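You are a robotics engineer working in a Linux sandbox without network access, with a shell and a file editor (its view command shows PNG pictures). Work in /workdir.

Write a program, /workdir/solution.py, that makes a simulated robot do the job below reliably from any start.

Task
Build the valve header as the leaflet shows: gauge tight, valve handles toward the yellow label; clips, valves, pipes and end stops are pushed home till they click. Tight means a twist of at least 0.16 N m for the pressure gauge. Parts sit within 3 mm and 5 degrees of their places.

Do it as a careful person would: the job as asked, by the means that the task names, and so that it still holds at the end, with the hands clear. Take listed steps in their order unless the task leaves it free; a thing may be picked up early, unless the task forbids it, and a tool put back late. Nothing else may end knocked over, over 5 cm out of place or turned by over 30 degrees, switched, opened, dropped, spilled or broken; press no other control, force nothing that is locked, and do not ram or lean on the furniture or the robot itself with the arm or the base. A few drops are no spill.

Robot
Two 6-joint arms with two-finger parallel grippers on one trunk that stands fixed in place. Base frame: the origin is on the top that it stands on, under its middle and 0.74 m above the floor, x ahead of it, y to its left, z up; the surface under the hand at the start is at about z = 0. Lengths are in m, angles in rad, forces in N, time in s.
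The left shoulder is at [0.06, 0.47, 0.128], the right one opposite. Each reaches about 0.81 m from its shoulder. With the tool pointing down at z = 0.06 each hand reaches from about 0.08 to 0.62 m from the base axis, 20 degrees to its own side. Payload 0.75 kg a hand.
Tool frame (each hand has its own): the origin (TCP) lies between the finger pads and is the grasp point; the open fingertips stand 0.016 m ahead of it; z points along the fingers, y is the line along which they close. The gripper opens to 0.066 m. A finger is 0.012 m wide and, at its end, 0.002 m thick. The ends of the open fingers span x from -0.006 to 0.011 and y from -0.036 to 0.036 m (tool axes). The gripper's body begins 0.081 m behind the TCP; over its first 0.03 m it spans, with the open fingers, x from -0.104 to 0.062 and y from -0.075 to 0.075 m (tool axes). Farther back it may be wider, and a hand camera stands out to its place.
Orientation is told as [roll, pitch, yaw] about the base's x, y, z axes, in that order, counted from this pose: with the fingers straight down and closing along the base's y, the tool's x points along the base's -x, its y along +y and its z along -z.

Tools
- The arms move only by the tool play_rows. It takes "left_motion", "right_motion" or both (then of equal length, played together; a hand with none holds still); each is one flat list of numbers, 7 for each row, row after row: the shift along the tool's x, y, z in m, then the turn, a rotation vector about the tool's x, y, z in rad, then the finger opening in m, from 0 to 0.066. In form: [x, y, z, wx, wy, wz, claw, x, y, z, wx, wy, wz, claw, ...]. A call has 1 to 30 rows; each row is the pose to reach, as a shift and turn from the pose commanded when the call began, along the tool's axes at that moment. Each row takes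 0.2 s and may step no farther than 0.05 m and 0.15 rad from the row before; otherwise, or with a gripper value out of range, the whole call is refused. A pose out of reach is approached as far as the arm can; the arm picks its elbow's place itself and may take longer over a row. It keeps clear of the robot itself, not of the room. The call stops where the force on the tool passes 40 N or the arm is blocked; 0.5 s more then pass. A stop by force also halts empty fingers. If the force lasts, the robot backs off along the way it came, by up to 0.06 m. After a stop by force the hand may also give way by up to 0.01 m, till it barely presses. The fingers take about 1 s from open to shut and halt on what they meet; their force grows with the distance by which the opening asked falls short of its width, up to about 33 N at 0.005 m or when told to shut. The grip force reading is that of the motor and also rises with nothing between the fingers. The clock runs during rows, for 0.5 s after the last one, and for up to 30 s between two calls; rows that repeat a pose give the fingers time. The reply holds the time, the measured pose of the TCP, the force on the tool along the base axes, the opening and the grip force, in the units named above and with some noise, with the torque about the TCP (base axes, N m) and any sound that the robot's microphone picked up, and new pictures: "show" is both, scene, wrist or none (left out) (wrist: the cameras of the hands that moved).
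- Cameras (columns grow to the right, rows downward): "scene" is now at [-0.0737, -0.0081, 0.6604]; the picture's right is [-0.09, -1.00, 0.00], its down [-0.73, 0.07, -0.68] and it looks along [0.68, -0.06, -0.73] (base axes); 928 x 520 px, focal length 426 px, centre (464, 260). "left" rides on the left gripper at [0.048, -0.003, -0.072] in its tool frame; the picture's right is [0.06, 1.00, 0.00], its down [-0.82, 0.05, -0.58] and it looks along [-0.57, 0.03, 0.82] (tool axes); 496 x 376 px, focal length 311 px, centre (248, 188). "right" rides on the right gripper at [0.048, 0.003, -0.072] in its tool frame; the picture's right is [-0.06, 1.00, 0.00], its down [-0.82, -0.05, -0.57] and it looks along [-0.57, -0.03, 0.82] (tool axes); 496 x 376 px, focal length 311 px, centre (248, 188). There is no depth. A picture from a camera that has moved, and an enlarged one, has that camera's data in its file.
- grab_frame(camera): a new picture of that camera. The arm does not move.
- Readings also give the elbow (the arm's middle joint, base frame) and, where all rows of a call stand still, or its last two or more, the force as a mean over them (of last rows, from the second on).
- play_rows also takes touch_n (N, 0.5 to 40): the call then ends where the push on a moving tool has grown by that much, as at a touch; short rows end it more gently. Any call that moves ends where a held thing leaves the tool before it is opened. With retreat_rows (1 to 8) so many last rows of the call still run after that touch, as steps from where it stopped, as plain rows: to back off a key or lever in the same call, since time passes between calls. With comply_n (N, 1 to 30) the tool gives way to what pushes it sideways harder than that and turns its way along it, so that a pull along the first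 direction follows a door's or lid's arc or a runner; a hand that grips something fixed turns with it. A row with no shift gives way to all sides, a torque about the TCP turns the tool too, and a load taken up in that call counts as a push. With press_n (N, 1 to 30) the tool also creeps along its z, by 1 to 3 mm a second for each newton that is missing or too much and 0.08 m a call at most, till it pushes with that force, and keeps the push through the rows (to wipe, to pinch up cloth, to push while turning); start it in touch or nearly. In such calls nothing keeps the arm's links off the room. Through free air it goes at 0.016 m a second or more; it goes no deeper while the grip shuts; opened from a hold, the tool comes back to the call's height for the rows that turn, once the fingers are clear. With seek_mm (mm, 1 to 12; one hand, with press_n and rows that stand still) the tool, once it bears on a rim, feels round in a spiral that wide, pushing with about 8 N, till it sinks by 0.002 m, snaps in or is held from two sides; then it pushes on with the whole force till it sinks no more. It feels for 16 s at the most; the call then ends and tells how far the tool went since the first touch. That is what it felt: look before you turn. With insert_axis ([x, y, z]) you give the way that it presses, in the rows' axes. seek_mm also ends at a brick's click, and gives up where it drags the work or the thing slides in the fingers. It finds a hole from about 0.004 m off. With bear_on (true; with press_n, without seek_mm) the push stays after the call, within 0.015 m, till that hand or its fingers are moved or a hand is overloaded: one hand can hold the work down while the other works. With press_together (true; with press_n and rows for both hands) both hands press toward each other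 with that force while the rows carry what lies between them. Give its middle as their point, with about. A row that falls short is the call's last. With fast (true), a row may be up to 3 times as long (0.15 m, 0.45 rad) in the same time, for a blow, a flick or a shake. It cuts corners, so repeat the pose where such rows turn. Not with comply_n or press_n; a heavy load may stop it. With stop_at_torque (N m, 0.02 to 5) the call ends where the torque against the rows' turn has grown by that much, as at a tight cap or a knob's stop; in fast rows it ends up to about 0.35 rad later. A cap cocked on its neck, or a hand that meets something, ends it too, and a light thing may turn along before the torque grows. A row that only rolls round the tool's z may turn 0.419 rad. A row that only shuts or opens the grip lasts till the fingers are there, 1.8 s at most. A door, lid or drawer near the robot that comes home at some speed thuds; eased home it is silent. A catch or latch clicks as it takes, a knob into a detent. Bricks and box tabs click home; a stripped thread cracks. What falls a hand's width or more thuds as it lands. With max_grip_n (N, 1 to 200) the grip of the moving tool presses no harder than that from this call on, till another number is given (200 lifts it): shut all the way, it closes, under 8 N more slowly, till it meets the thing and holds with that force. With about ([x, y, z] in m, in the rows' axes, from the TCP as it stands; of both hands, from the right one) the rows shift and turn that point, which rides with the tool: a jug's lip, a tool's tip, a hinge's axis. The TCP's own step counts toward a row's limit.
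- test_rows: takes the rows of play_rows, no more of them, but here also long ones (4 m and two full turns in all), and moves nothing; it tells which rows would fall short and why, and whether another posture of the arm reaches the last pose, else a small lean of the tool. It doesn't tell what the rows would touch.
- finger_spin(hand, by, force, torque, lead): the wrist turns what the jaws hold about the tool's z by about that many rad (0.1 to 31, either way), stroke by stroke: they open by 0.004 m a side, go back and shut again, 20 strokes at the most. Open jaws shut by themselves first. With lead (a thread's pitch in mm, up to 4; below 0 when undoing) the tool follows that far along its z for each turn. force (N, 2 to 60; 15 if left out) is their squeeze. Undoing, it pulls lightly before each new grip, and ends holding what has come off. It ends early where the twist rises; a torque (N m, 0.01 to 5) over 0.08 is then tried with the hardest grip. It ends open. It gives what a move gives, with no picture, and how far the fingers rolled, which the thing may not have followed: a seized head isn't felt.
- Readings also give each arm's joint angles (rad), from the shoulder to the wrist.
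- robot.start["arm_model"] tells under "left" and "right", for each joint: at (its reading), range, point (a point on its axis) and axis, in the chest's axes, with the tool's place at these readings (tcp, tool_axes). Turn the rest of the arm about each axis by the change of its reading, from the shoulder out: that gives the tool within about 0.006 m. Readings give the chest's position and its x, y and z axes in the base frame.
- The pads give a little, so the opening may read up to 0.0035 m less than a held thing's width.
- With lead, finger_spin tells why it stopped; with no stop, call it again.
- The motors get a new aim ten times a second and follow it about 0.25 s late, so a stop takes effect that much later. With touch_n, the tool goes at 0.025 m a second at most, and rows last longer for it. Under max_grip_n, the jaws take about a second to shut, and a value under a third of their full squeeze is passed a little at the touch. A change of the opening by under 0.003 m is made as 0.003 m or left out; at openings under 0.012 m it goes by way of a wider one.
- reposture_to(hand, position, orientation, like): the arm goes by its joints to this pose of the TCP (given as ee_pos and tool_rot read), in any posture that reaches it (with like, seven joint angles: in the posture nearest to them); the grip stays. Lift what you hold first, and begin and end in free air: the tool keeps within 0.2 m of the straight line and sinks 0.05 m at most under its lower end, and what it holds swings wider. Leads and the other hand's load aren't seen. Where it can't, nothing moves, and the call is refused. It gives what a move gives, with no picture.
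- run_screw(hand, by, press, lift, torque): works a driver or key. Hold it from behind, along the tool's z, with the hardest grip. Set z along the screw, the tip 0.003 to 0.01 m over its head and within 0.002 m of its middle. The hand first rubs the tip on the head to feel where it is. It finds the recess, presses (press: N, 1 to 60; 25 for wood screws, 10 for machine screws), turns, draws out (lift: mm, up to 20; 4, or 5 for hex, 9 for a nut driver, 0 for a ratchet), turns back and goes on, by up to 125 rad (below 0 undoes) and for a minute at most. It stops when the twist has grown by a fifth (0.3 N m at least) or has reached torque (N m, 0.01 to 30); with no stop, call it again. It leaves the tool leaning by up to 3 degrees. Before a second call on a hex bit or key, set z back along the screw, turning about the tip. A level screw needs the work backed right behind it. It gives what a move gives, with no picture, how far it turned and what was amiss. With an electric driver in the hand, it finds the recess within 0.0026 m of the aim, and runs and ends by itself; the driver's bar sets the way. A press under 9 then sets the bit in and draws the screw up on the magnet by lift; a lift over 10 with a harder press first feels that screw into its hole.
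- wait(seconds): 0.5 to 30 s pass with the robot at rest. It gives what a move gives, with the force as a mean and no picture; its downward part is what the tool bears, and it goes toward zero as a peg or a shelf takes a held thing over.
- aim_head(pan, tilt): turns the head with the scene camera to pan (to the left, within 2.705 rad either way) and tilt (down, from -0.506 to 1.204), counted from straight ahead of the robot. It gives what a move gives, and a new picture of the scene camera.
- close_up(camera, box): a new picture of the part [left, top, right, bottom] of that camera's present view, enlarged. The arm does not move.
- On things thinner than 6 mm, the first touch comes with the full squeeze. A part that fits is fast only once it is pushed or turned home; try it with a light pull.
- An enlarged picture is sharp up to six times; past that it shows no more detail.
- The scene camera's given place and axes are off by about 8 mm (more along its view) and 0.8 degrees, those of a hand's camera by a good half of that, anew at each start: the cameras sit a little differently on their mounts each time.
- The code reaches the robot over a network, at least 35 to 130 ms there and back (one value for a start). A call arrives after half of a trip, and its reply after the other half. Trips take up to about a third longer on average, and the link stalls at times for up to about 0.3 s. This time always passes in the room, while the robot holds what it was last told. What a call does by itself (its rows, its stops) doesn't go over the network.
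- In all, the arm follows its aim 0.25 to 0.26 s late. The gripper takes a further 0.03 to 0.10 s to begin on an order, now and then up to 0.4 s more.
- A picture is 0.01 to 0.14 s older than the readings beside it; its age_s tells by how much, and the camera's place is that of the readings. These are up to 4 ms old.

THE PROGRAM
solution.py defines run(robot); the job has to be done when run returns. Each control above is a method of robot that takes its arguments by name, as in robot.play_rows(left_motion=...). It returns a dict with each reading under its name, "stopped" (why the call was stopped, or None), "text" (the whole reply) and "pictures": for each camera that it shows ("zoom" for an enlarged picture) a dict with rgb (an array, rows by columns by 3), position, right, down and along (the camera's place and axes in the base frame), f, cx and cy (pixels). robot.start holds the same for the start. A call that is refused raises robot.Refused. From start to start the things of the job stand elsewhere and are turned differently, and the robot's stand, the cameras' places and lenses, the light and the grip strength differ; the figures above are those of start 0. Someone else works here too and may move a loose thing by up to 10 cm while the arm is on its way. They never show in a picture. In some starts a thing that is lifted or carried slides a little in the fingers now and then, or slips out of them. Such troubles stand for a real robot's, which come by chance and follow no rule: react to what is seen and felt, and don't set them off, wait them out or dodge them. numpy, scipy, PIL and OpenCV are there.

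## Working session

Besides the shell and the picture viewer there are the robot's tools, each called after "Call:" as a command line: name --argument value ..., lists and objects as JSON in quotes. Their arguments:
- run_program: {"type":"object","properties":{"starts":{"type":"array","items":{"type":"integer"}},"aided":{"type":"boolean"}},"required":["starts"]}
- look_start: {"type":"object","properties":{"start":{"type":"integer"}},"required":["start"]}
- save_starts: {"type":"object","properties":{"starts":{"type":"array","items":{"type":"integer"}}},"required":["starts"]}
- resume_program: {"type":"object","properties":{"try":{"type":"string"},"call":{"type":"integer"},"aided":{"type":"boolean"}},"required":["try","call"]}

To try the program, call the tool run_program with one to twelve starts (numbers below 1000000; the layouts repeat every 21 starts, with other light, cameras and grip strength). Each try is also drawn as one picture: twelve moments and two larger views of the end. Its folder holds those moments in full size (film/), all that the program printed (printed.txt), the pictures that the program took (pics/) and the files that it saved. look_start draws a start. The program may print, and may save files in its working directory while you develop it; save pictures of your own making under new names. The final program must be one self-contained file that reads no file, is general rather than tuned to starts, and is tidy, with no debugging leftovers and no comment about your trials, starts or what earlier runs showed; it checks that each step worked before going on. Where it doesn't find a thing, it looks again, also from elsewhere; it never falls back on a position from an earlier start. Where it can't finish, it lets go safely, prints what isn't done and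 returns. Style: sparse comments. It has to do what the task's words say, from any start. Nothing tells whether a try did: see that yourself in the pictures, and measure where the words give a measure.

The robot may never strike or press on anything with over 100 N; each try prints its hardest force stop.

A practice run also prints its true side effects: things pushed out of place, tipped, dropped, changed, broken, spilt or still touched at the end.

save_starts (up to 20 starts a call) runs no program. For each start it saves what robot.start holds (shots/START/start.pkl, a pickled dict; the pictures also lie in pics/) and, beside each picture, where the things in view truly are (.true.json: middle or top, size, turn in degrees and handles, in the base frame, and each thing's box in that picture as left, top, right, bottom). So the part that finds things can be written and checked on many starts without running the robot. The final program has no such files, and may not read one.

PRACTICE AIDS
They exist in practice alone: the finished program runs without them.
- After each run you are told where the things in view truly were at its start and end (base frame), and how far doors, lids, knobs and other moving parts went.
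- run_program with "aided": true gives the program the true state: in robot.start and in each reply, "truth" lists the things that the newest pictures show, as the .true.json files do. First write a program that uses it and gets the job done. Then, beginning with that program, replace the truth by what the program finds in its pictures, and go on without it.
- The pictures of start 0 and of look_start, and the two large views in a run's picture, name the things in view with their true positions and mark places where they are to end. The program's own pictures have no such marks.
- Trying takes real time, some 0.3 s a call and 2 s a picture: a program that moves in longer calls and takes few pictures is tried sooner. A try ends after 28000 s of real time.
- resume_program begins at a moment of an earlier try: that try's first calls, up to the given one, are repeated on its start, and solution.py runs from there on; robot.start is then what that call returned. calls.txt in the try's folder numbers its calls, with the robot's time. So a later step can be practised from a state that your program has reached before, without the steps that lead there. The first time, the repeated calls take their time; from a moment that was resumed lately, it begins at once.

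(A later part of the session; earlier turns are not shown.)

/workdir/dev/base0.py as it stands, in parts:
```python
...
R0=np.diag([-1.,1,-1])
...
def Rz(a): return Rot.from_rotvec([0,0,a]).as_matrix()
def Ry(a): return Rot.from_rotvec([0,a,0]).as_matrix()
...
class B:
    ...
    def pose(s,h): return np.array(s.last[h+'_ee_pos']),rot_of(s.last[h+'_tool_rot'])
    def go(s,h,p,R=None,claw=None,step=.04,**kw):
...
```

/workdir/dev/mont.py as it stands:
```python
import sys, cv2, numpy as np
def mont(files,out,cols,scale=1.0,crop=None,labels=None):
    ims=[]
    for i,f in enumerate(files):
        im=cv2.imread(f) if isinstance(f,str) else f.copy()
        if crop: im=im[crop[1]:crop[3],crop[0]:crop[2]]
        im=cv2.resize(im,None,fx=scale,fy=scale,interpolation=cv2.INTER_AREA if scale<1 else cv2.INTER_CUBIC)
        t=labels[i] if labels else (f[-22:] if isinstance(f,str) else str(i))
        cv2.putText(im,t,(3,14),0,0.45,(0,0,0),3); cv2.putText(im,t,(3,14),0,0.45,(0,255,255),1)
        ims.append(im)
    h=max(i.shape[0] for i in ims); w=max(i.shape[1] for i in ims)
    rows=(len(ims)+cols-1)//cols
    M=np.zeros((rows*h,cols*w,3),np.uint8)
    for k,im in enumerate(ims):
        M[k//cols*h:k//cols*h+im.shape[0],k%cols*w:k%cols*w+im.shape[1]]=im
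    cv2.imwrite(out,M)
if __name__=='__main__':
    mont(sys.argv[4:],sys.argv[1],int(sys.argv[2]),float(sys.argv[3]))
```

```bash
cd /workdir; python3 - <<'E'
import sys; sys.path.insert(0,'dev')
from mont import *
import glob
fs=sorted(glob.glob('runs/005_start0/pics/00[4-9]*.png')+glob.glob('runs/005_start0/pics/01*.png')); fs=[f for f in fs if 'scene' not in f]
mont([cv2.rotate(cv2.imread(f),cv2.ROTATE_180) for f in fs],'view/a.png',3,1.3)
E
```

```text
(no output)
```

View /workdir/view/a.png

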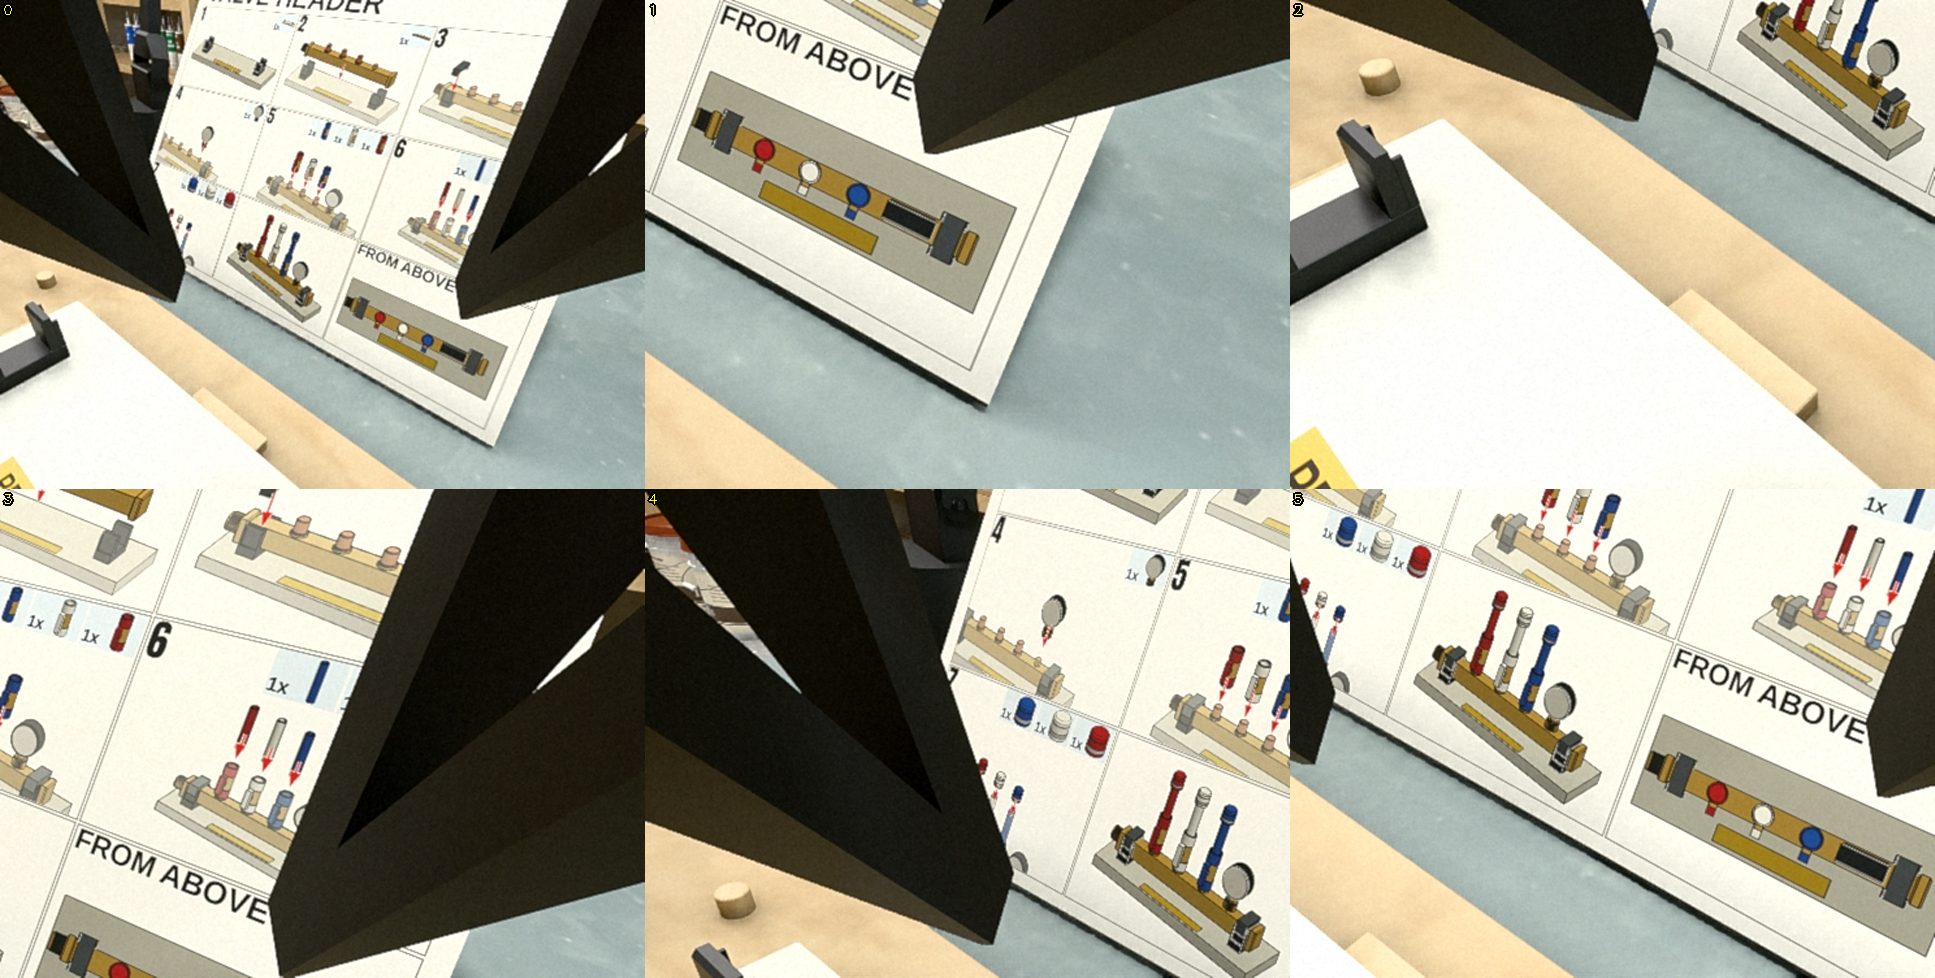

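```bash
cd /workdir; cat dev/base0.py > solution.py; cat >> solution.py <<'E'
def proj(pic,P):
    d=np.array(P)-pic['position']; z=d@pic['along']
    return np.array([pic['cx']+pic['f']*(d@pic['right'])/z,pic['cy']+pic['f']*(d@pic['down'])/z])
def run(robot):
    b=B(robot)
    L=[t for t in robot.start['truth'] if t['name']=='leaflet'][0]; c=np.array(L['centre'])
    print(robot.start['truth'][:1])
    if b.pose('right')[0][1]>-.3: b.go('right',[.35,-.45,.27],R0)
    b.go('left',[.42,.25,.24],Rz(-1.4)@R0)
    r=b.go('left',[.41,max(c[1]+.2,.17),.2],Rz(-2.55)@Ry(-.5)@R0,show='wrist')
    pic=r['pictures']['left']
    u,v=proj(pic,c+[.06,.12,-.085])
    robot.close_up(camera='left',box=[int(max(0,u-100)),int(max(0,v-75)),int(u+100),int(v+75)])
E
```

```text
(no output)
```

Call:
run_program --starts '[1,2,3,4,5,6,7,8,9,10,11,21]' --aided true

```text
start 1: the program ran to its end; ended at 7 s after 4 calls; force stops 0; side effects: none; picture: runs/006_start1/film.png
truly, at the start (base frame, m): brass header middle [0.598, -0.046, 0.037], turned -62.0 degrees; saddle clip middle [0.577, -0.353, 0.024], turned -30.0 degrees; saddle clip middle [0.592, 0.163, 0.024], turned -121.0 degrees; pressure gauge middle [0.608, 0.233, 0.025], turned -43.0 degrees; red push-fit valve middle [0.545, -0.236, 0.024], turned -165.0 degrees; white push-fit valve middle [0.508, -0.343, 0.024], turned 70.0 degrees; blue push-fit valve middle [0.312, -0.276, 0.021], turned -145.0 degrees; red pipe length middle [0.52, 0.185, 0.057], turned 90.0 degrees; white pipe length middle [0.445, 0.185, 0.057], turned 90.0 degrees; blue pipe length middle [0.37, 0.185, 0.057], turned 90.0 degrees; red end stop middle [0.458, -0.373, 0.025], turned -87.0 degrees; white end stop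 middle [0.485, 0.283, 0.025], turned 134.0 degrees; blue end stop middle [0.435, -0.433, 0.011], turned 125.0 degrees; header mount middle [0.425, -0.05, 0.042], turned 90.0 degrees; leaflet middle [0.199, -0.009, 0.133], turned 92.0 degrees; valve header board middle [0.485, -0.05, 0.016], turned 90.0 degrees
truly, at the end (base frame, m): brass header middle [0.598, -0.046, 0.037], turned -62.0 degrees; saddle clip middle [0.577, -0.353, 0.024], turned -30.0 degrees; saddle clip middle [0.592, 0.163, 0.024], turned -121.0 degrees; pressure gauge middle [0.608, 0.233, 0.025], turned -43.0 degrees; red push-fit valve middle [0.545, -0.236, 0.024], turned -165.0 degrees; white push-fit valve middle [0.508, -0.343, 0.024], turned 70.0 degrees; blue push-fit valve middle [0.312, -0.276, 0.021], turned -145.0 degrees; red pipe length middle [0.52, 0.185, 0.057], turned 90.0 degrees; white pipe length middle [0.445, 0.185, 0.057], turned 90.0 degrees; blue pipe length middle [0.37, 0.185, 0.057], turned 90.0 degrees; red end stop middle [0.458, -0.373, 0.025], turned -87.0 degrees; white end stop middle [0.485, 0.283, 0.025], turned 134.0 degrees; blue end stop middle [0.435, -0.433, 0.011], turned 125.0 degrees; header mount middle [0.425, -0.05, 0.042], turned 90.0 degrees; scrap tray middle [0.3, 0.395, 0.013], turned 90.0 degrees; leaflet middle [0.199, -0.009, 0.133], turned 92.0 degrees
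[{'name': 'brass header', 'centre': [0.598, -0.046, 0.037], 'size': [0.318, 0.032, 0.049], 'yaw': -62.0, 'tilt': 1, 'foot_top_z': [0.011, 0.063]}]

start 2: the program ran to its end; ended at 7 s after 4 calls; force stops 0; side effects: none; picture: runs/006_start2/film.png
truly, at the start (base frame, m): brass header middle [0.575, 0.041, 0.039], turned 90.0 degrees; saddle clip middle [0.496, -0.232, 0.024], turned 131.0 degrees; saddle clip middle [0.64, 0.295, 0.016], turned 89.0 degrees; pressure gauge middle [0.354, 0.359, 0.025], turned 148.0 degrees; red push-fit valve middle [0.527, -0.185, 0.045], turned 90.0 degrees; white push-fit valve middle [0.472, -0.169, 0.024], turned 178.0 degrees; blue push-fit valve middle [0.386, -0.212, 0.024], turned -52.0 degrees; red pipe length middle [0.52, 0.285, 0.057], turned 90.0 degrees; white pipe length middle [0.445, 0.285, 0.057], turned 90.0 degrees; blue pipe length middle [0.37, 0.285, 0.057], turned 90.0 degrees; red end stop middle [0.672, -0.035, 0.011], turned -67.0 degrees; white end stop middle [0.479, 0.416, 0.011], turned -64.0 degrees; blue end stop middle [0.391, -0.297, 0.025], turned 128.0 degrees; leaflet middle [0.186, 0.146, 0.133], turned 88.0 degrees; header mount middle [0.425, 0.05, 0.042], turned 90.0 degrees; valve header board middle [0.485, 0.05, 0.016], turned 90.0 degrees
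truly, at the end (base frame, m): brass header middle [0.575, 0.041, 0.039], turned 90.0 degrees; saddle clip middle [0.496, -0.232, 0.024], turned 131.0 degrees; saddle clip middle [0.64, 0.295, 0.016], turned 89.0 degrees; pressure gauge middle [0.354, 0.359, 0.025], turned 148.0 degrees; red push-fit valve middle [0.527, -0.185, 0.045], turned 90.0 degrees; white push-fit valve middle [0.472, -0.169, 0.024], turned 178.0 degrees; blue push-fit valve middle [0.386, -0.212, 0.024], turned -52.0 degrees; red pipe length middle [0.52, 0.285, 0.057], turned 90.0 degrees; white pipe length middle [0.445, 0.285, 0.057], turned 90.0 degrees; blue pipe length middle [0.37, 0.285, 0.057], turned 90.0 degrees; red end stop middle [0.672, -0.035, 0.011], turned -67.0 degrees; white end stop middle [0.479, 0.416, 0.011], turned -64.0 degrees; blue end stop middle [0.391, -0.297, 0.025], turned 128.0 degrees; scrap tray middle [0.3, 0.495, 0.013], turned 90.0 degrees; leaflet middle [0.186, 0.146, 0.133], turned 88.0 degrees; header mount middle [0.425, 0.05, 0.042], turned 90.0 degrees
[{'name': 'brass header', 'centre': [0.575, 0.041, 0.039], 'size': [0.318, 0.032, 0.049], 'yaw': 90.0, 'tilt': 0, 'foot_top_z': [0.014, 0.063]}]

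start 3: the program ran to its end; ended at 8 s after 4 calls; force stops 0; side effects: none; picture: runs/006_start3/film.png
truly, at the start (base frame, m): brass header middle [0.602, -0.031, 0.039], turned -97.0 degrees; saddle clip middle [0.505, -0.343, 0.024], turned 177.0 degrees; saddle clip middle [0.552, 0.254, 0.024], turned 165.0 degrees; pressure gauge middle [0.58, 0.166, 0.025], turned -101.0 degrees; red push-fit valve middle [0.462, -0.308, 0.024], turned -64.0 degrees; white push-fit valve middle [0.594, -0.325, 0.024], turned 47.0 degrees; blue push-fit valve middle [0.306, -0.13, 0.019], turned 148.0 degrees; red pipe length middle [0.52, 0.185, 0.057], turned 90.0 degrees; white pipe length middle [0.445, 0.185, 0.057], turned 90.0 degrees; blue pipe length middle [0.37, 0.185, 0.057], turned 90.0 degrees; red end stop middle [0.395, -0.444, 0.011], turned 89.0 degrees; white end stop middle [0.528, 0.355, 0.011], turned -92.0 degrees; blue end stop middle [0.665, -0.264, 0.012], turned 93.0 degrees; leaflet middle [0.176, -0.058, 0.133], turned 87.0 degrees; header mount middle [0.425, -0.05, 0.042], turned 90.0 degrees; valve header board middle [0.485, -0.05, 0.016], turned 90.0 degrees
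truly, at the end (base frame, m): brass header middle [0.602, -0.031, 0.039], turned -97.0 degrees; saddle clip middle [0.505, -0.343, 0.024], turned 177.0 degrees; saddle clip middle [0.552, 0.254, 0.024], turned 165.0 degrees; pressure gauge middle [0.58, 0.166, 0.025], turned -101.0 degrees; red push-fit valve middle [0.462, -0.308, 0.024], turned -64.0 degrees; white push-fit valve middle [0.594, -0.325, 0.024], turned 47.0 degrees; blue push-fit valve middle [0.306, -0.13, 0.019], turned 148.0 degrees; red pipe length middle [0.52, 0.185, 0.057], turned 90.0 degrees; white pipe length middle [0.445, 0.185, 0.057], turned 90.0 degrees; blue pipe length middle [0.37, 0.185, 0.057], turned 90.0 degrees; red end stop middle [0.395, -0.444, 0.011], turned 89.0 degrees; white end stop middle [0.528, 0.355, 0.011], turned -92.0 degrees; blue end stop middle [0.665, -0.264, 0.012], turned 93.0 degrees; header mount middle [0.425, -0.05, 0.042], turned 90.0 degrees; valve header board middle [0.485, -0.05, 0.016], turned 90.0 degrees; scrap tray middle [0.3, 0.395, 0.013], turned 90.0 degrees
[{'name': 'brass header', 'centre': [0.602, -0.031, 0.039], 'size': [0.318, 0.032, 0.049], 'yaw': -97.0, 'tilt': 0, 'foot_top_z': [0.014, 0.063]}]

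start 4: the program ran to its end; ended at 8 s after 4 calls; force stops 0; side effects: none; picture: runs/006_start4/film.png
truly, at the start (base frame, m): brass header middle [0.575, 0.041, 0.039], turned 90.0 degrees; saddle clip middle [0.639, -0.181, 0.016], turned -70.0 degrees; saddle clip middle [0.563, 0.321, 0.024], turned -178.0 degrees; pressure gauge middle [0.519, 0.201, 0.025], turned -136.0 degrees; red push-fit valve middle [0.632, -0.005, 0.024], turned -43.0 degrees; white push-fit valve middle [0.499, -0.244, 0.024], turned -42.0 degrees; blue push-fit valve middle [0.328, 0.11, 0.023], turned -179.0 degrees; red pipe length middle [0.52, 0.285, 0.057], turned 90.0 degrees; white pipe length middle [0.445, 0.285, 0.057], turned 90.0 degrees; blue pipe length middle [0.37, 0.285, 0.057], turned 90.0 degrees; red end stop middle [0.642, -0.252, 0.025], turned -25.0 degrees; white end stop middle [0.41, 0.282, 0.025], turned 90.0 degrees; blue end stop middle [0.497, -0.322, 0.012], turned 179.0 degrees; leaflet middle [0.167, 0.143, 0.133], turned 93.0 degrees; header mount middle [0.425, 0.05, 0.042], turned 90.0 degrees; valve header board middle [0.485, 0.05, 0.016], turned 90.0 degrees
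truly, at the end (base frame, m): brass header middle [0.575, 0.041, 0.039], turned 90.0 degrees; saddle clip middle [0.639, -0.181, 0.016], turned -70.0 degrees; saddle clip middle [0.563, 0.321, 0.024], turned -178.0 degrees; pressure gauge middle [0.519, 0.201, 0.025], turned -136.0 degrees; red push-fit valve middle [0.632, -0.005, 0.024], turned -43.0 degrees; white push-fit valve middle [0.499, -0.244, 0.024], turned -42.0 degrees; blue push-fit valve middle [0.328, 0.11, 0.023], turned -179.0 degrees; red pipe length middle [0.52, 0.285, 0.057], turned 90.0 degrees; white pipe length middle [0.445, 0.285, 0.057], turned 90.0 degrees; blue pipe length middle [0.37, 0.285, 0.057], turned 90.0 degrees; red end stop middle [0.642, -0.252, 0.025], turned -25.0 degrees; white end stop middle [0.41, 0.282, 0.025], turned 90.0 degrees; blue end stop middle [0.497, -0.322, 0.012], turned 179.0 degrees; scrap tray middle [0.3, 0.495, 0.013], turned 90.0 degrees; leaflet middle [0.167, 0.143, 0.133], turned 93.0 degrees; header mount middle [0.425, 0.05, 0.042], turned 90.0 degrees
[{'name': 'brass header', 'centre': [0.575, 0.041, 0.039], 'size': [0.318, 0.032, 0.049], 'yaw': 90.0, 'tilt': 0, 'foot_top_z': [0.014, 0.063]}]

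start 5: the program ran to its end; ended at 8 s after 4 calls; force stops 0; side effects: none; picture: runs/006_start5/film.png
truly, at the start (base frame, m): brass header middle [0.575, 0.041, 0.039], turned 90.0 degrees; saddle clip middle [0.502, -0.154, 0.024], turned -70.0 degrees; saddle clip middle [0.595, 0.316, 0.024], turned 104.0 degrees; pressure gauge middle [0.628, 0.165, 0.025], turned -95.0 degrees; red push-fit valve middle [0.528, -0.098, 0.024], turned -52.0 degrees; white push-fit valve middle [0.522, -0.226, 0.024], turned -173.0 degrees; blue push-fit valve middle [0.332, -0.124, 0.023], turned -179.0 degrees; red pipe length middle [0.52, 0.285, 0.057], turned 90.0 degrees; white pipe length middle [0.445, 0.285, 0.057], turned 90.0 degrees; blue pipe length middle [0.37, 0.285, 0.057], turned 90.0 degrees; red end stop middle [0.39, -0.35, 0.011], turned 122.0 degrees; white end stop middle [0.491, 0.331, 0.025], turned 103.0 degrees; blue end stop middle [0.641, -0.268, 0.025], turned 21.0 degrees; leaflet middle [0.203, 0.12, 0.133], turned 90.0 degrees; header mount middle [0.425, 0.05, 0.042], turned 90.0 degrees; valve header board middle [0.485, 0.05, 0.016], turned 90.0 degrees
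truly, at the end (base frame, m): brass header middle [0.575, 0.041, 0.039], turned 90.0 degrees; saddle clip middle [0.502, -0.154, 0.024], turned -70.0 degrees; saddle clip middle [0.595, 0.316, 0.024], turned 104.0 degrees; pressure gauge middle [0.628, 0.165, 0.025], turned -95.0 degrees; red push-fit valve middle [0.528, -0.098, 0.024], turned -52.0 degrees; white push-fit valve middle [0.522, -0.226, 0.024], turned -173.0 degrees; blue push-fit valve middle [0.332, -0.124, 0.023], turned -179.0 degrees; red pipe length middle [0.52, 0.285, 0.057], turned 90.0 degrees; white pipe length middle [0.445, 0.285, 0.057], turned 90.0 degrees; blue pipe length middle [0.37, 0.285, 0.057], turned 90.0 degrees; red end stop middle [0.39, -0.35, 0.011], turned 122.0 degrees; white end stop middle [0.491, 0.331, 0.025], turned 103.0 degrees; blue end stop middle [0.641, -0.268, 0.025], turned 21.0 degrees; scrap tray middle [0.3, 0.495, 0.013], turned 90.0 degrees; leaflet middle [0.203, 0.12, 0.133], turned 90.0 degrees; header mount middle [0.425, 0.05, 0.042], turned 90.0 degrees
[{'name': 'brass header', 'centre': [0.575, 0.041, 0.039], 'size': [0.318, 0.032, 0.049], 'yaw': 90.0, 'tilt': 0, 'foot_top_z': [0.014, 0.063]}]

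start 6: the program ran to its end; ended at 7 s after 4 calls; force stops 0; side effects: none; picture: runs/006_start6/film.png
truly, at the start (base frame, m): brass header middle [0.612, -0.021, 0.039], turned -71.0 degrees; saddle clip middle [0.48, -0.338, 0.024], turned -6.0 degrees; saddle clip middle [0.369, 0.25, 0.024], turned -40.0 degrees; pressure gauge middle [0.579, 0.245, 0.025], turned -124.0 degrees; red push-fit valve middle [0.64, -0.354, 0.024], turned 6.0 degrees; white push-fit valve middle [0.436, -0.314, 0.024], turned 103.0 degrees; blue push-fit valve middle [0.309, -0.241, 0.02], turned 142.0 degrees; red pipe length middle [0.52, 0.185, 0.057], turned 90.0 degrees; white pipe length middle [0.445, 0.185, 0.057], turned 90.0 degrees; blue pipe length middle [0.37, 0.185, 0.057], turned 90.0 degrees; white end stop middle [0.53, 0.337, 0.011], turned 172.0 degrees; blue end stop middle [0.357, -0.426, 0.011], turned 57.0 degrees; header mount middle [0.425, -0.05, 0.042], turned 90.0 degrees; leaflet middle [0.166, -0.066, 0.133], turned 91.0 degrees; valve header board middle [0.485, -0.05, 0.016], turned 90.0 degrees; scrap tray middle [0.3, 0.395, 0.013], turned 90.0 degrees
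truly, at the end (base frame, m): brass header middle [0.612, -0.021, 0.039], turned -71.0 degrees; saddle clip middle [0.48, -0.338, 0.024], turned -6.0 degrees; saddle clip middle [0.369, 0.25, 0.024], turned -40.0 degrees; pressure gauge middle [0.579, 0.245, 0.025], turned -124.0 degrees; red push-fit valve middle [0.64, -0.354, 0.024], turned 6.0 degrees; white push-fit valve middle [0.436, -0.314, 0.024], turned 103.0 degrees; blue push-fit valve middle [0.309, -0.241, 0.02], turned 142.0 degrees; red pipe length middle [0.52, 0.185, 0.057], turned 90.0 degrees; white pipe length middle [0.445, 0.185, 0.057], turned 90.0 degrees; blue pipe length middle [0.37, 0.185, 0.057], turned 90.0 degrees; red end stop middle [0.561, -0.38, 0.025], turned 157.0 degrees; white end stop middle [0.53, 0.337, 0.011], turned 172.0 degrees; blue end stop middle [0.357, -0.426, 0.011], turned 57.0 degrees; header mount middle [0.425, -0.05, 0.042], turned 90.0 degrees; valve header board middle [0.485, -0.05, 0.016], turned 90.0 degrees; scrap tray middle [0.3, 0.395, 0.013], turned 90.0 degrees
[{'name': 'brass header', 'centre': [0.612, -0.021, 0.039], 'size': [0.318, 0.032, 0.049], 'yaw': -71.0, 'tilt': 0, 'foot_top_z': [0.014, 0.063]}]

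start 7: the program ran to its end; ended at 7 s after 4 calls; force stops 0; side effects: none; picture: runs/006_start7/film.png
truly, at the start (base frame, m): brass header middle [0.575, 0.041, 0.039], turned 90.0 degrees; saddle clip middle [0.631, 0.023, 0.024], turned -148.0 degrees; saddle clip middle [0.542, 0.342, 0.024], turned -68.0 degrees; pressure gauge middle [0.6, 0.36, 0.049], turned 90.0 degrees; red push-fit valve middle [0.522, -0.081, 0.024], turned 134.0 degrees; white push-fit valve middle [0.462, -0.255, 0.024], turned -157.0 degrees; blue push-fit valve middle [0.329, -0.136, 0.024], turned -170.0 degrees; red pipe length middle [0.52, 0.285, 0.057], turned 90.0 degrees; white pipe length middle [0.445, 0.285, 0.057], turned 90.0 degrees; blue pipe length middle [0.37, 0.285, 0.057], turned 90.0 degrees; red end stop middle [0.368, -0.379, 0.012], turned 167.0 degrees; white end stop middle [0.47, 0.389, 0.025], turned -104.0 degrees; blue end stop middle [0.344, -0.357, 0.011], turned -168.0 degrees; leaflet middle [0.19, 0.029, 0.133], turned 89.0 degrees; header mount middle [0.425, 0.05, 0.042], turned 90.0 degrees; valve header board middle [0.485, 0.05, 0.016], turned 90.0 degrees
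truly, at the end (base frame, m): brass header middle [0.575, 0.041, 0.039], turned 90.0 degrees; saddle clip middle [0.631, 0.023, 0.024], turned -148.0 degrees; saddle clip middle [0.542, 0.342, 0.024], turned -68.0 degrees; pressure gauge middle [0.6, 0.36, 0.049], turned 90.0 degrees; red push-fit valve middle [0.522, -0.081, 0.024], turned 134.0 degrees; white push-fit valve middle [0.462, -0.255, 0.024], turned -157.0 degrees; blue push-fit valve middle [0.329, -0.136, 0.024], turned -170.0 degrees; red pipe length middle [0.52, 0.285, 0.057], turned 90.0 degrees; white pipe length middle [0.445, 0.285, 0.057], turned 90.0 degrees; blue pipe length middle [0.37, 0.285, 0.057], turned 90.0 degrees; red end stop middle [0.368, -0.379, 0.012], turned 167.0 degrees; white end stop middle [0.47, 0.389, 0.025], turned -104.0 degrees; blue end stop middle [0.344, -0.357, 0.011], turned -168.0 degrees; header mount middle [0.425, 0.05, 0.042], turned 90.0 degrees; valve header board middle [0.485, 0.05, 0.016], turned 90.0 degrees; leaflet middle [0.19, 0.029, 0.133], turned 89.0 degrees
[{'name': 'brass header', 'centre': [0.575, 0.041, 0.039], 'size': [0.318, 0.032, 0.049], 'yaw': 90.0, 'tilt': 0, 'foot_top_z': [0.014, 0.063]}]

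start 8: the program ran to its end; ended at 5 s after 3 calls; force stops 0; side effects: none; picture: runs/006_start8/film.png
truly, at the start (base frame, m): brass header middle [0.575, 0.041, 0.039], turned 90.0 degrees; saddle clip middle [0.594, -0.251, 0.024], turned 176.0 degrees; saddle clip middle [0.567, 0.255, 0.024], turned -136.0 degrees; pressure gauge middle [0.629, 0.338, 0.025], turned -42.0 degrees; red push-fit valve middle [0.465, -0.234, 0.024], turned -92.0 degrees; white push-fit valve middle [0.625, -0.164, 0.024], turned -180.0 degrees; blue push-fit valve middle [0.332, -0.026, 0.024], turned 78.0 degrees; red pipe length middle [0.52, 0.285, 0.057], turned 90.0 degrees; white pipe length middle [0.445, 0.285, 0.057], turned 90.0 degrees; blue pipe length middle [0.37, 0.285, 0.057], turned 90.0 degrees; red end stop middle [0.521, -0.336, 0.011], turned -3.0 degrees; white end stop middle [0.391, 0.392, 0.025], turned -123.0 degrees; blue end stop middle [0.609, -0.312, 0.011], turned -119.0 degrees; header mount middle [0.425, 0.05, 0.042], turned 90.0 degrees; leaflet middle [0.172, 0.031, 0.133], turned 90.0 degrees; valve header board middle [0.485, 0.05, 0.016], turned 90.0 degrees
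truly, at the end (base frame, m): brass header middle [0.575, 0.041, 0.039], turned 90.0 degrees; saddle clip middle [0.594, -0.251, 0.024], turned 176.0 degrees; saddle clip middle [0.567, 0.255, 0.024], turned -136.0 degrees; pressure gauge middle [0.629, 0.338, 0.025], turned -42.0 degrees; red push-fit valve middle [0.465, -0.234, 0.024], turned -92.0 degrees; white push-fit valve middle [0.625, -0.164, 0.024], turned -180.0 degrees; blue push-fit valve middle [0.332, -0.026, 0.024], turned 78.0 degrees; red pipe length middle [0.52, 0.285, 0.057], turned 90.0 degrees; white pipe length middle [0.445, 0.285, 0.057], turned 90.0 degrees; blue pipe length middle [0.37, 0.285, 0.057], turned 90.0 degrees; red end stop middle [0.521, -0.336, 0.011], turned -3.0 degrees; white end stop middle [0.391, 0.392, 0.025], turned -123.0 degrees; blue end stop middle [0.609, -0.312, 0.011], turned -119.0 degrees; header mount middle [0.425, 0.05, 0.042], turned 90.0 degrees; valve header board middle [0.485, 0.05, 0.016], turned 90.0 degrees; leaflet middle [0.172, 0.031, 0.133], turned 90.0 degrees
[{'name': 'brass header', 'centre': [0.575, 0.041, 0.039], 'size': [0.318, 0.032, 0.049], 'yaw': 90.0, 'tilt': 0, 'foot_top_z': [0.014, 0.063]}]

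start 9: the program ran to its end; ended at 7 s after 4 calls; force stops 0; side effects: none; picture: runs/006_start9/film.png
truly, at the start (base frame, m): brass header middle [0.575, 0.041, 0.039], turned 90.0 degrees; saddle clip middle [0.629, -0.025, 0.024], turned 75.0 degrees; saddle clip middle [0.52, 0.179, 0.024], turned -150.0 degrees; pressure gauge middle [0.57, 0.3, 0.025], turned 107.0 degrees; red push-fit valve middle [0.621, -0.248, 0.024], turned -136.0 degrees; white push-fit valve middle [0.466, -0.235, 0.024], turned -63.0 degrees; blue push-fit valve middle [0.364, -0.211, 0.024], turned 75.0 degrees; red pipe length middle [0.52, 0.285, 0.057], turned 90.0 degrees; white pipe length middle [0.445, 0.285, 0.057], turned 90.0 degrees; blue pipe length middle [0.37, 0.285, 0.057], turned 90.0 degrees; red end stop middle [0.677, -0.085, 0.011], turned 165.0 degrees; white end stop middle [0.497, 0.422, 0.011], turned -18.0 degrees; blue end stop middle [0.487, -0.314, 0.011], turned -172.0 degrees; leaflet middle [0.175, 0.009, 0.133], turned 89.0 degrees; header mount middle [0.425, 0.05, 0.042], turned 90.0 degrees; valve header board middle [0.485, 0.05, 0.016], turned 90.0 degrees
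truly, at the end (base frame, m): brass header middle [0.575, 0.041, 0.039], turned 90.0 degrees; saddle clip middle [0.629, -0.025, 0.024], turned 75.0 degrees; saddle clip middle [0.52, 0.179, 0.024], turned -150.0 degrees; pressure gauge middle [0.57, 0.3, 0.025], turned 107.0 degrees; red push-fit valve middle [0.621, -0.248, 0.024], turned -136.0 degrees; white push-fit valve middle [0.466, -0.235, 0.024], turned -63.0 degrees; blue push-fit valve middle [0.364, -0.211, 0.024], turned 75.0 degrees; red pipe length middle [0.52, 0.285, 0.057], turned 90.0 degrees; white pipe length middle [0.445, 0.285, 0.057], turned 90.0 degrees; blue pipe length middle [0.37, 0.285, 0.057], turned 90.0 degrees; red end stop middle [0.677, -0.085, 0.011], turned 165.0 degrees; white end stop middle [0.497, 0.422, 0.011], turned -18.0 degrees; blue end stop middle [0.487, -0.314, 0.011], turned -172.0 degrees; header mount middle [0.425, 0.05, 0.042], turned 90.0 degrees; valve header board middle [0.485, 0.05, 0.016], turned 90.0 degrees; leaflet middle [0.175, 0.009, 0.133], turned 89.0 degrees
[{'name': 'brass header', 'centre': [0.575, 0.041, 0.039], 'size': [0.318, 0.032, 0.049], 'yaw': 90.0, 'tilt': 0, 'foot_top_z': [0.014, 0.063]}]

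start 10: the program ran to its end; ended at 8 s after 4 calls; force stops 0; side effects: none; picture: runs/006_start10/film.png
truly, at the start (base frame, m): brass header middle [0.629, -0.014, 0.039], turned -99.0 degrees; saddle clip middle [0.452, -0.242, 0.024], turned -57.0 degrees; saddle clip middle [0.599, 0.246, 0.024], turned 175.0 degrees; pressure gauge middle [0.585, 0.19, 0.025], turned -117.0 degrees; red push-fit valve middle [0.387, -0.255, 0.024], turned -75.0 degrees; white push-fit valve middle [0.561, -0.248, 0.024], turned 127.0 degrees; blue push-fit valve middle [0.331, -0.124, 0.024], turned 80.0 degrees; red pipe length middle [0.52, 0.285, 0.057], turned 90.0 degrees; white pipe length middle [0.445, 0.285, 0.057], turned 90.0 degrees; blue pipe length middle [0.37, 0.285, 0.057], turned 90.0 degrees; red end stop middle [0.445, -0.313, 0.011], turned -26.0 degrees; white end stop middle [0.53, 0.378, 0.025], turned -107.0 degrees; blue end stop middle [0.253, -0.349, 0.012], turned -41.0 degrees; leaflet middle [0.173, 0.05, 0.133], turned 93.0 degrees; header mount middle [0.425, 0.05, 0.042], turned 90.0 degrees; scrap tray middle [0.3, 0.495, 0.013], turned 90.0 degrees
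truly, at the end (base frame, m): brass header middle [0.629, -0.014, 0.039], turned -99.0 degrees; saddle clip middle [0.452, -0.242, 0.024], turned -57.0 degrees; saddle clip middle [0.599, 0.246, 0.024], turned 175.0 degrees; pressure gauge middle [0.585, 0.19, 0.025], turned -117.0 degrees; red push-fit valve middle [0.387, -0.255, 0.024], turned -75.0 degrees; white push-fit valve middle [0.561, -0.248, 0.024], turned 127.0 degrees; blue push-fit valve middle [0.331, -0.124, 0.024], turned 80.0 degrees; red pipe length middle [0.52, 0.285, 0.057], turned 90.0 degrees; white pipe length middle [0.445, 0.285, 0.057], turned 90.0 degrees; blue pipe length middle [0.37, 0.285, 0.057], turned 90.0 degrees; red end stop middle [0.445, -0.313, 0.011], turned -26.0 degrees; white end stop middle [0.53, 0.378, 0.025], turned -107.0 degrees; blue end stop middle [0.253, -0.349, 0.012], turned -41.0 degrees; header mount middle [0.425, 0.05, 0.042], turned 90.0 degrees; valve header board middle [0.485, 0.05, 0.016], turned 90.0 degrees; leaflet middle [0.173, 0.05, 0.133], turned 93.0 degrees
[{'name': 'brass header', 'centre': [0.629, -0.014, 0.039], 'size': [0.318, 0.032, 0.049], 'yaw': -99.0, 'tilt': 0, 'foot_top_z': [0.014, 0.063]}]

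start 11: the program ran to its end; ended at 7 s after 4 calls; force stops 0; side effects: none; picture: runs/006_start11/film.png
truly, at the start (base frame, m): brass header middle [0.575, 0.041, 0.039], turned 90.0 degrees; saddle clip middle [0.628, -0.052, 0.024], turned -66.0 degrees; saddle clip middle [0.621, 0.339, 0.024], turned -77.0 degrees; pressure gauge middle [0.538, 0.333, 0.025], turned 28.0 degrees; red push-fit valve middle [0.602, -0.174, 0.024], turned 118.0 degrees; white push-fit valve middle [0.48, -0.161, 0.024], turned 126.0 degrees; blue push-fit valve middle [0.328, -0.076, 0.024], turned -155.0 degrees; red pipe length middle [0.52, 0.285, 0.057], turned 90.0 degrees; white pipe length middle [0.445, 0.285, 0.057], turned 90.0 degrees; blue pipe length middle [0.37, 0.285, 0.057], turned 90.0 degrees; red end stop middle [0.611, -0.265, 0.025], turned 134.0 degrees; white end stop middle [0.512, 0.412, 0.011], turned -117.0 degrees; blue end stop middle [0.301, -0.275, 0.011], turned 138.0 degrees; leaflet middle [0.172, 0.04, 0.133], turned 90.0 degrees; header mount middle [0.425, 0.05, 0.042], turned 90.0 degrees; valve header board middle [0.485, 0.05, 0.016], turned 90.0 degrees
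truly, at the end (base frame, m): brass header middle [0.575, 0.041, 0.039], turned 90.0 degrees; saddle clip middle [0.628, -0.052, 0.024], turned -66.0 degrees; saddle clip middle [0.621, 0.339, 0.024], turned -77.0 degrees; pressure gauge middle [0.538, 0.333, 0.025], turned 28.0 degrees; red push-fit valve middle [0.602, -0.174, 0.024], turned 118.0 degrees; white push-fit valve middle [0.48, -0.161, 0.024], turned 126.0 degrees; blue push-fit valve middle [0.328, -0.076, 0.024], turned -155.0 degrees; red pipe length middle [0.52, 0.285, 0.057], turned 90.0 degrees; white pipe length middle [0.445, 0.285, 0.057], turned 90.0 degrees; blue pipe length middle [0.37, 0.285, 0.057], turned 90.0 degrees; red end stop middle [0.611, -0.265, 0.025], turned 134.0 degrees; white end stop middle [0.512, 0.412, 0.011], turned -117.0 degrees; blue end stop middle [0.301, -0.275, 0.011], turned 138.0 degrees; header mount middle [0.425, 0.05, 0.042], turned 90.0 degrees; valve header board middle [0.485, 0.05, 0.016], turned 90.0 degrees; leaflet middle [0.172, 0.04, 0.133], turned 90.0 degrees
[{'name': 'brass header', 'centre': [0.575, 0.041, 0.039], 'size': [0.318, 0.032, 0.049], 'yaw': 90.0, 'tilt': 0, 'foot_top_z': [0.014, 0.063]}]

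start 21: the program ran to its end; ended at 8 s after 4 calls; force stops 0; side effects: none; picture: runs/006_start21/film.png
truly, at the start (base frame, m): brass header middle [0.575, 0.041, 0.039], turned 90.0 degrees; saddle clip middle [0.558, -0.192, 0.024], turned -107.0 degrees; saddle clip middle [0.611, 0.258, 0.024], turned -19.0 degrees; pressure gauge middle [0.6, 0.36, 0.049], turned 90.0 degrees; red push-fit valve middle [0.599, -0.235, 0.024], turned 164.0 degrees; white push-fit valve middle [0.632, -0.054, 0.024], turned 69.0 degrees; blue push-fit valve middle [0.293, -0.196, 0.01], turned 173.0 degrees; red pipe length middle [0.52, 0.285, 0.057], turned 90.0 degrees; white pipe length middle [0.445, 0.285, 0.057], turned 90.0 degrees; blue pipe length middle [0.37, 0.285, 0.057], turned 90.0 degrees; red end stop middle [0.478, -0.335, 0.011], turned 102.0 degrees; white end stop middle [0.522, 0.369, 0.025], turned 15.0 degrees; blue end stop middle [0.482, -0.27, 0.025], turned -21.0 degrees; leaflet middle [0.168, -0.022, 0.133], turned 92.0 degrees; header mount middle [0.425, 0.05, 0.042], turned 90.0 degrees; valve header board middle [0.485, 0.05, 0.016], turned 90.0 degrees
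truly, at the end (base frame, m): brass header middle [0.575, 0.041, 0.039], turned 90.0 degrees; saddle clip middle [0.558, -0.192, 0.024], turned -107.0 degrees; saddle clip middle [0.611, 0.258, 0.024], turned -19.0 degrees; pressure gauge middle [0.6, 0.36, 0.049], turned 90.0 degrees; red push-fit valve middle [0.599, -0.235, 0.024], turned 164.0 degrees; white push-fit valve middle [0.632, -0.054, 0.024], turned 69.0 degrees; blue push-fit valve middle [0.293, -0.196, 0.01], turned 173.0 degrees; red pipe length middle [0.52, 0.285, 0.057], turned 90.0 degrees; white pipe length middle [0.445, 0.285, 0.057], turned 90.0 degrees; blue pipe length middle [0.37, 0.285, 0.057], turned 90.0 degrees; red end stop middle [0.478, -0.335, 0.011], turned 102.0 degrees; white end stop middle [0.522, 0.369, 0.025], turned 15.0 degrees; blue end stop middle [0.482, -0.27, 0.025], turned -21.0 degrees; header mount middle [0.425, 0.05, 0.042], turned 90.0 degrees; valve header board middle [0.485, 0.05, 0.016], turned 90.0 degrees; leaflet middle [0.168, -0.022, 0.133], turned 92.0 degrees
[{'name': 'brass header', 'centre': [0.575, 0.041, 0.039], 'size': [0.318, 0.032, 0.049], 'yaw': 90.0, 'tilt': 0, 'foot_top_z': [0.014, 0.063]}]
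```

```bash
cd /workdir; python3 - <<'E'
import sys; sys.path.insert(0,'dev')
from mont import *
import glob
fs=sorted(glob.glob('runs/006_start*/pics/*zoom.png'))
mont([cv2.rotate(cv2.imread(f),cv2.ROTATE_180) for f in fs],'view/a.png',4,.9,labels=[f[9:17] for f in fs])
E
```

```text
(no output)
```

View /workdir/view/a.png

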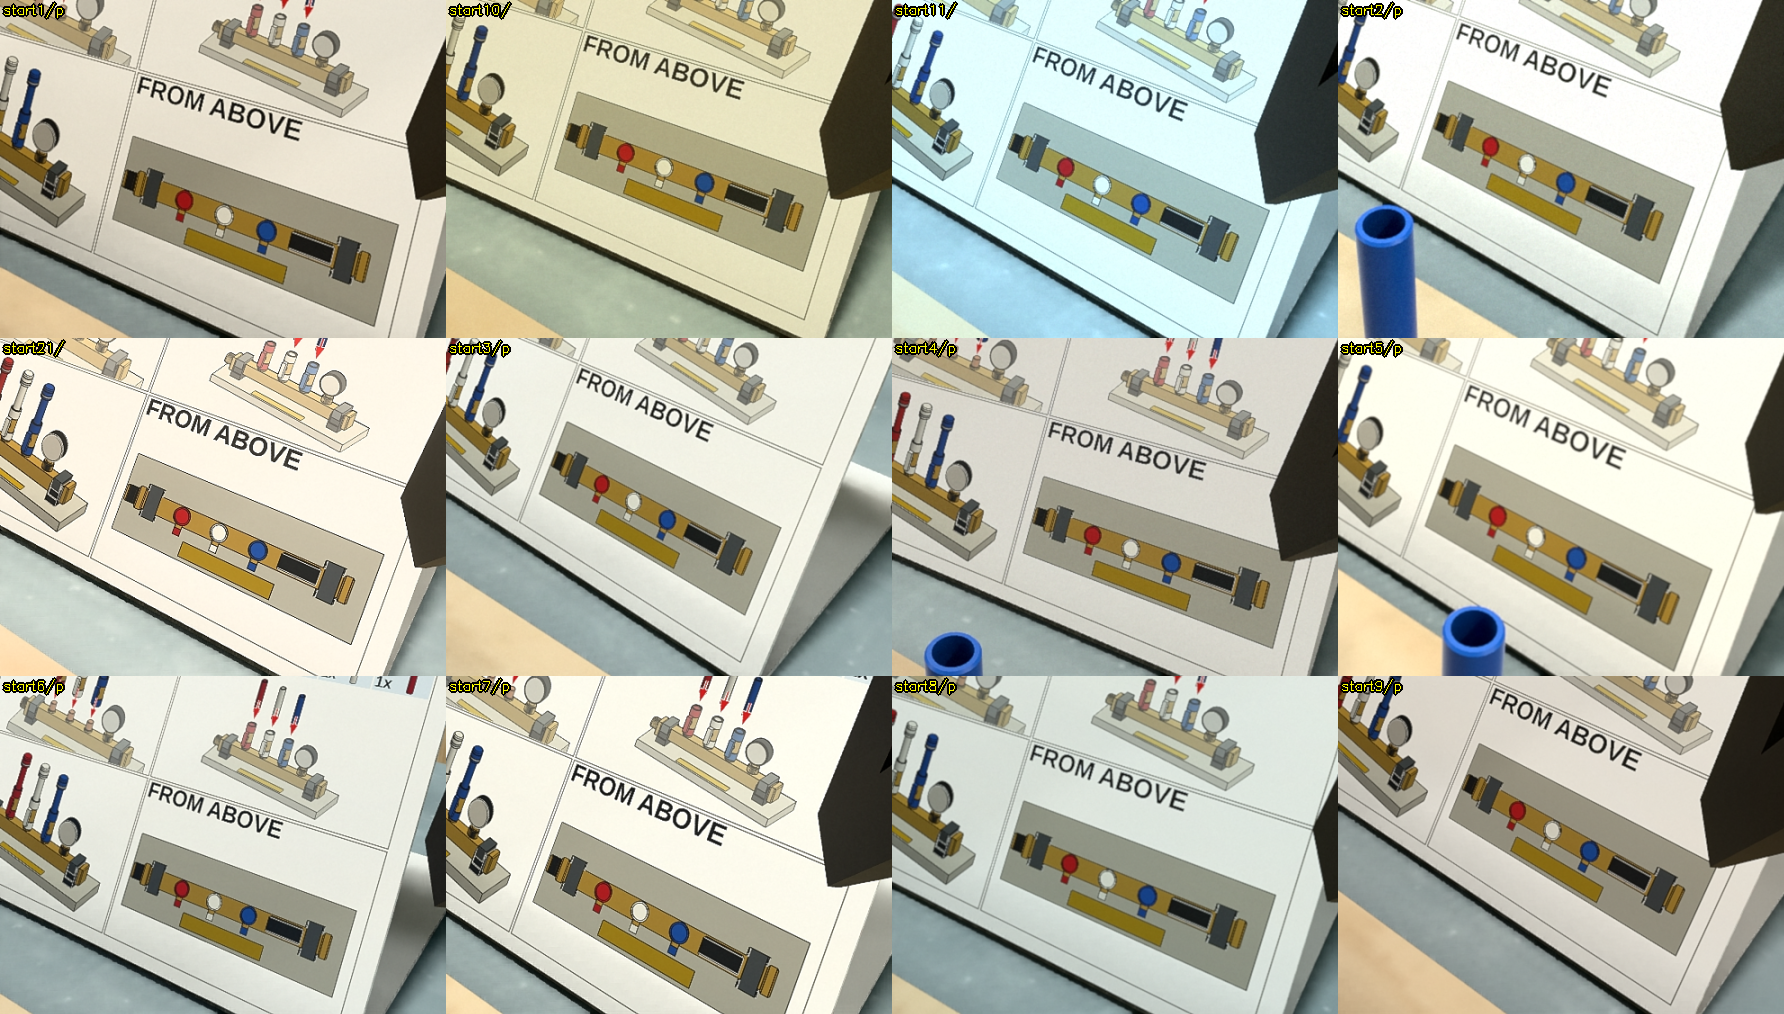

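```bash
cd /workdir; ls -ld --time-style=full-iso runs/006* | cut -c30- | head -12; cat dev/base0.py > solution.py; cat >> solution.py <<'E'
import time,os
def proj(pic,P):
    d=np.array(P)-pic['position']; z=d@pic['along']
    return np.array([pic['cx']+pic['f']*(d@pic['right'])/z,pic['cy']+pic['f']*(d@pic['down'])/z])
def run(robot):
    b=B(robot); t0=time.time()
    b.go('right',[.35,-.45,.27],R0)
    b.go('left',[.42,.25,.24],Rz(-1.4)@R0)
    r=b.go('left',[.37,.12,.24],Rz(-2.5)@Ry(-.6)@R0,show='wrist')
    for box in ([100,20,260,140],[240,20,400,140],[130,110,290,230],[220,110,380,230],[150,200,350,350]):
        robot.close_up(camera='left',box=box)
    def look(h,P,yaw,tilt,back=.045,side=.035):
        R=Rz(yaw)@Ry(-tilt)@R0
        p=np.array(P)-R[:,2]*back-R[:,0]*side
        b.go(h,[p[0],p[1],.18],R); r=b.go(h,p,R); r=robot.wait(seconds=.5)
        robot.grab_frame(camera=h); robot.close_up(camera=h,box=[128,0,368,180])
    b.go('left',[.42,.25,.24],Rz(-1.4)@R0)
    look('left',[.6,.36,.05],-.2,.7,back=.07)
    b.go('left',[.45,.3,.2],Rz(-.4)@Ry(-.5)@R0)
    look('left',[.611,.258,.024],-.4,.8,back=.07)
    b.go('left',[.42,.25,.2],Rz(-1)@R0)
    look('left',[.425,.17,.05],-1.,.7,back=.07)
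    b.go('left',[.42,.3,.24],Rz(-1)@R0)
    b.go('left',[.35,.55,.25],R0)
    look('right',[.293,-.196,.01],.1,0,back=.06)
    b.go('right',[.3,-.25,.2],R0)
    look('right',[.293,-.196,.01],1.5,.8,back=.07)
    b.go('right',[.35,-.3,.2],R0)
    look('right',[.478,-.335,.011],.4,.7,back=.07)
    b.go('right',[.4,-.3,.2],R0)
    look('right',[.425,-.07,.05],1.4,.7,back=.07)
    b.go('right',[.4,-.3,.2],R0)
    t1=time.time(); robot.grab_frame(camera='scene'); t2=time.time(); robot.wait(seconds=1); t3=time.time()
    a=np.random.rand(1000,1000); a@a; t4=time.time()
    print(t1-t0,t2-t1,t3-t2,t4-t3,os.cpu_count())
E
```

```text
 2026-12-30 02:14:27.142551667 +0000 runs/006_start1
 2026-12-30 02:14:38.034552126 +0000 runs/006_start10
 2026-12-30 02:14:48.306552560 +0000 runs/006_start11
 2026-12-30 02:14:26.062551621 +0000 runs/006_start2
 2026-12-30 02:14:49.046552591 +0000 runs/006_start21
 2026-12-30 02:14:24.758551566 +0000 runs/006_start3
 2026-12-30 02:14:26.342551633 +0000 runs/006_start4
 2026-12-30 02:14:35.290552011 +0000 runs/006_start5
 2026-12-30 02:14:36.342552055 +0000 runs/006_start6
 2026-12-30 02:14:37.290552095 +0000 runs/006_start7
 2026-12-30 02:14:46.878552499 +0000 runs/006_start8
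 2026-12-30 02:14:45.490552441 +0000 runs/006_start9
```

Call:
run_program --starts '[0]'

```text
start 0: the program ran to its end; ended at 64 s after 54 calls; force stops 0; side effects: none; picture: runs/007_start0/film.png
truly, at the start (base frame, m): brass header middle [0.575, 0.041, 0.039], turned 90.0 degrees; saddle clip middle [0.558, -0.192, 0.024], turned -107.0 degrees; saddle clip middle [0.611, 0.258, 0.024], turned -19.0 degrees; pressure gauge middle [0.6, 0.36, 0.049], turned 90.0 degrees; red push-fit valve middle [0.599, -0.235, 0.024], turned 164.0 degrees; white push-fit valve middle [0.632, -0.054, 0.024], turned 69.0 degrees; blue push-fit valve middle [0.293, -0.196, 0.01], turned 173.0 degrees; red pipe length middle [0.52, 0.285, 0.057], turned 90.0 degrees; white pipe length middle [0.445, 0.285, 0.057], turned 90.0 degrees; blue pipe length middle [0.37, 0.285, 0.057], turned 90.0 degrees; red end stop middle [0.478, -0.335, 0.011], turned 102.0 degrees; white end stop middle [0.522, 0.369, 0.025], turned 15.0 degrees; blue end stop middle [0.482, -0.27, 0.025], turned -21.0 degrees; leaflet middle [0.168, -0.022, 0.133], turned 92.0 degrees; header mount middle [0.425, 0.05, 0.042], turned 90.0 degrees; valve header board middle [0.485, 0.05, 0.016], turned 90.0 degrees
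truly, at the end (base frame, m): brass header middle [0.575, 0.041, 0.039], turned 90.0 degrees; saddle clip middle [0.558, -0.192, 0.024], turned -107.0 degrees; saddle clip middle [0.611, 0.258, 0.024], turned -19.0 degrees; pressure gauge middle [0.6, 0.36, 0.049], turned 90.0 degrees; red push-fit valve middle [0.599, -0.235, 0.024], turned 164.0 degrees; white push-fit valve middle [0.632, -0.054, 0.024], turned 69.0 degrees; blue push-fit valve middle [0.293, -0.196, 0.01], turned 173.0 degrees; red pipe length middle [0.52, 0.285, 0.057], turned 90.0 degrees; white pipe length middle [0.445, 0.285, 0.057], turned 90.0 degrees; blue pipe length middle [0.37, 0.285, 0.057], turned 90.0 degrees; red end stop middle [0.478, -0.335, 0.011], turned 102.0 degrees; white end stop middle [0.522, 0.369, 0.025], turned 15.0 degrees; blue end stop middle [0.482, -0.27, 0.025], turned -21.0 degrees; scrap tray middle [0.3, 0.495, 0.013], turned 90.0 degrees; leaflet middle [0.168, -0.022, 0.133], turned 92.0 degrees; header mount middle [0.425, 0.05, 0.042], turned 90.0 degrees
37.25417232513428 0.9062848091125488 0.722271203994751 0.038034677505493164 2
```

```bash
cd /workdir; python3 - <<'E'
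import sys; sys.path.insert(0,'dev')
from mont import *
import glob
fs=sorted(glob.glob('runs/007_start0/pics/*zoom.png'))
print([f[-12:-9] for f in fs])
mont([cv2.rotate(cv2.imread(f),cv2.ROTATE_180) for f in fs],'view/a.png',4,1,labels=[f[-12:-9] for f in fs])
E
```

```text
['005', '006', '007', '008', '009', '016', '024', '031', '039', '047', '054', '061']
```

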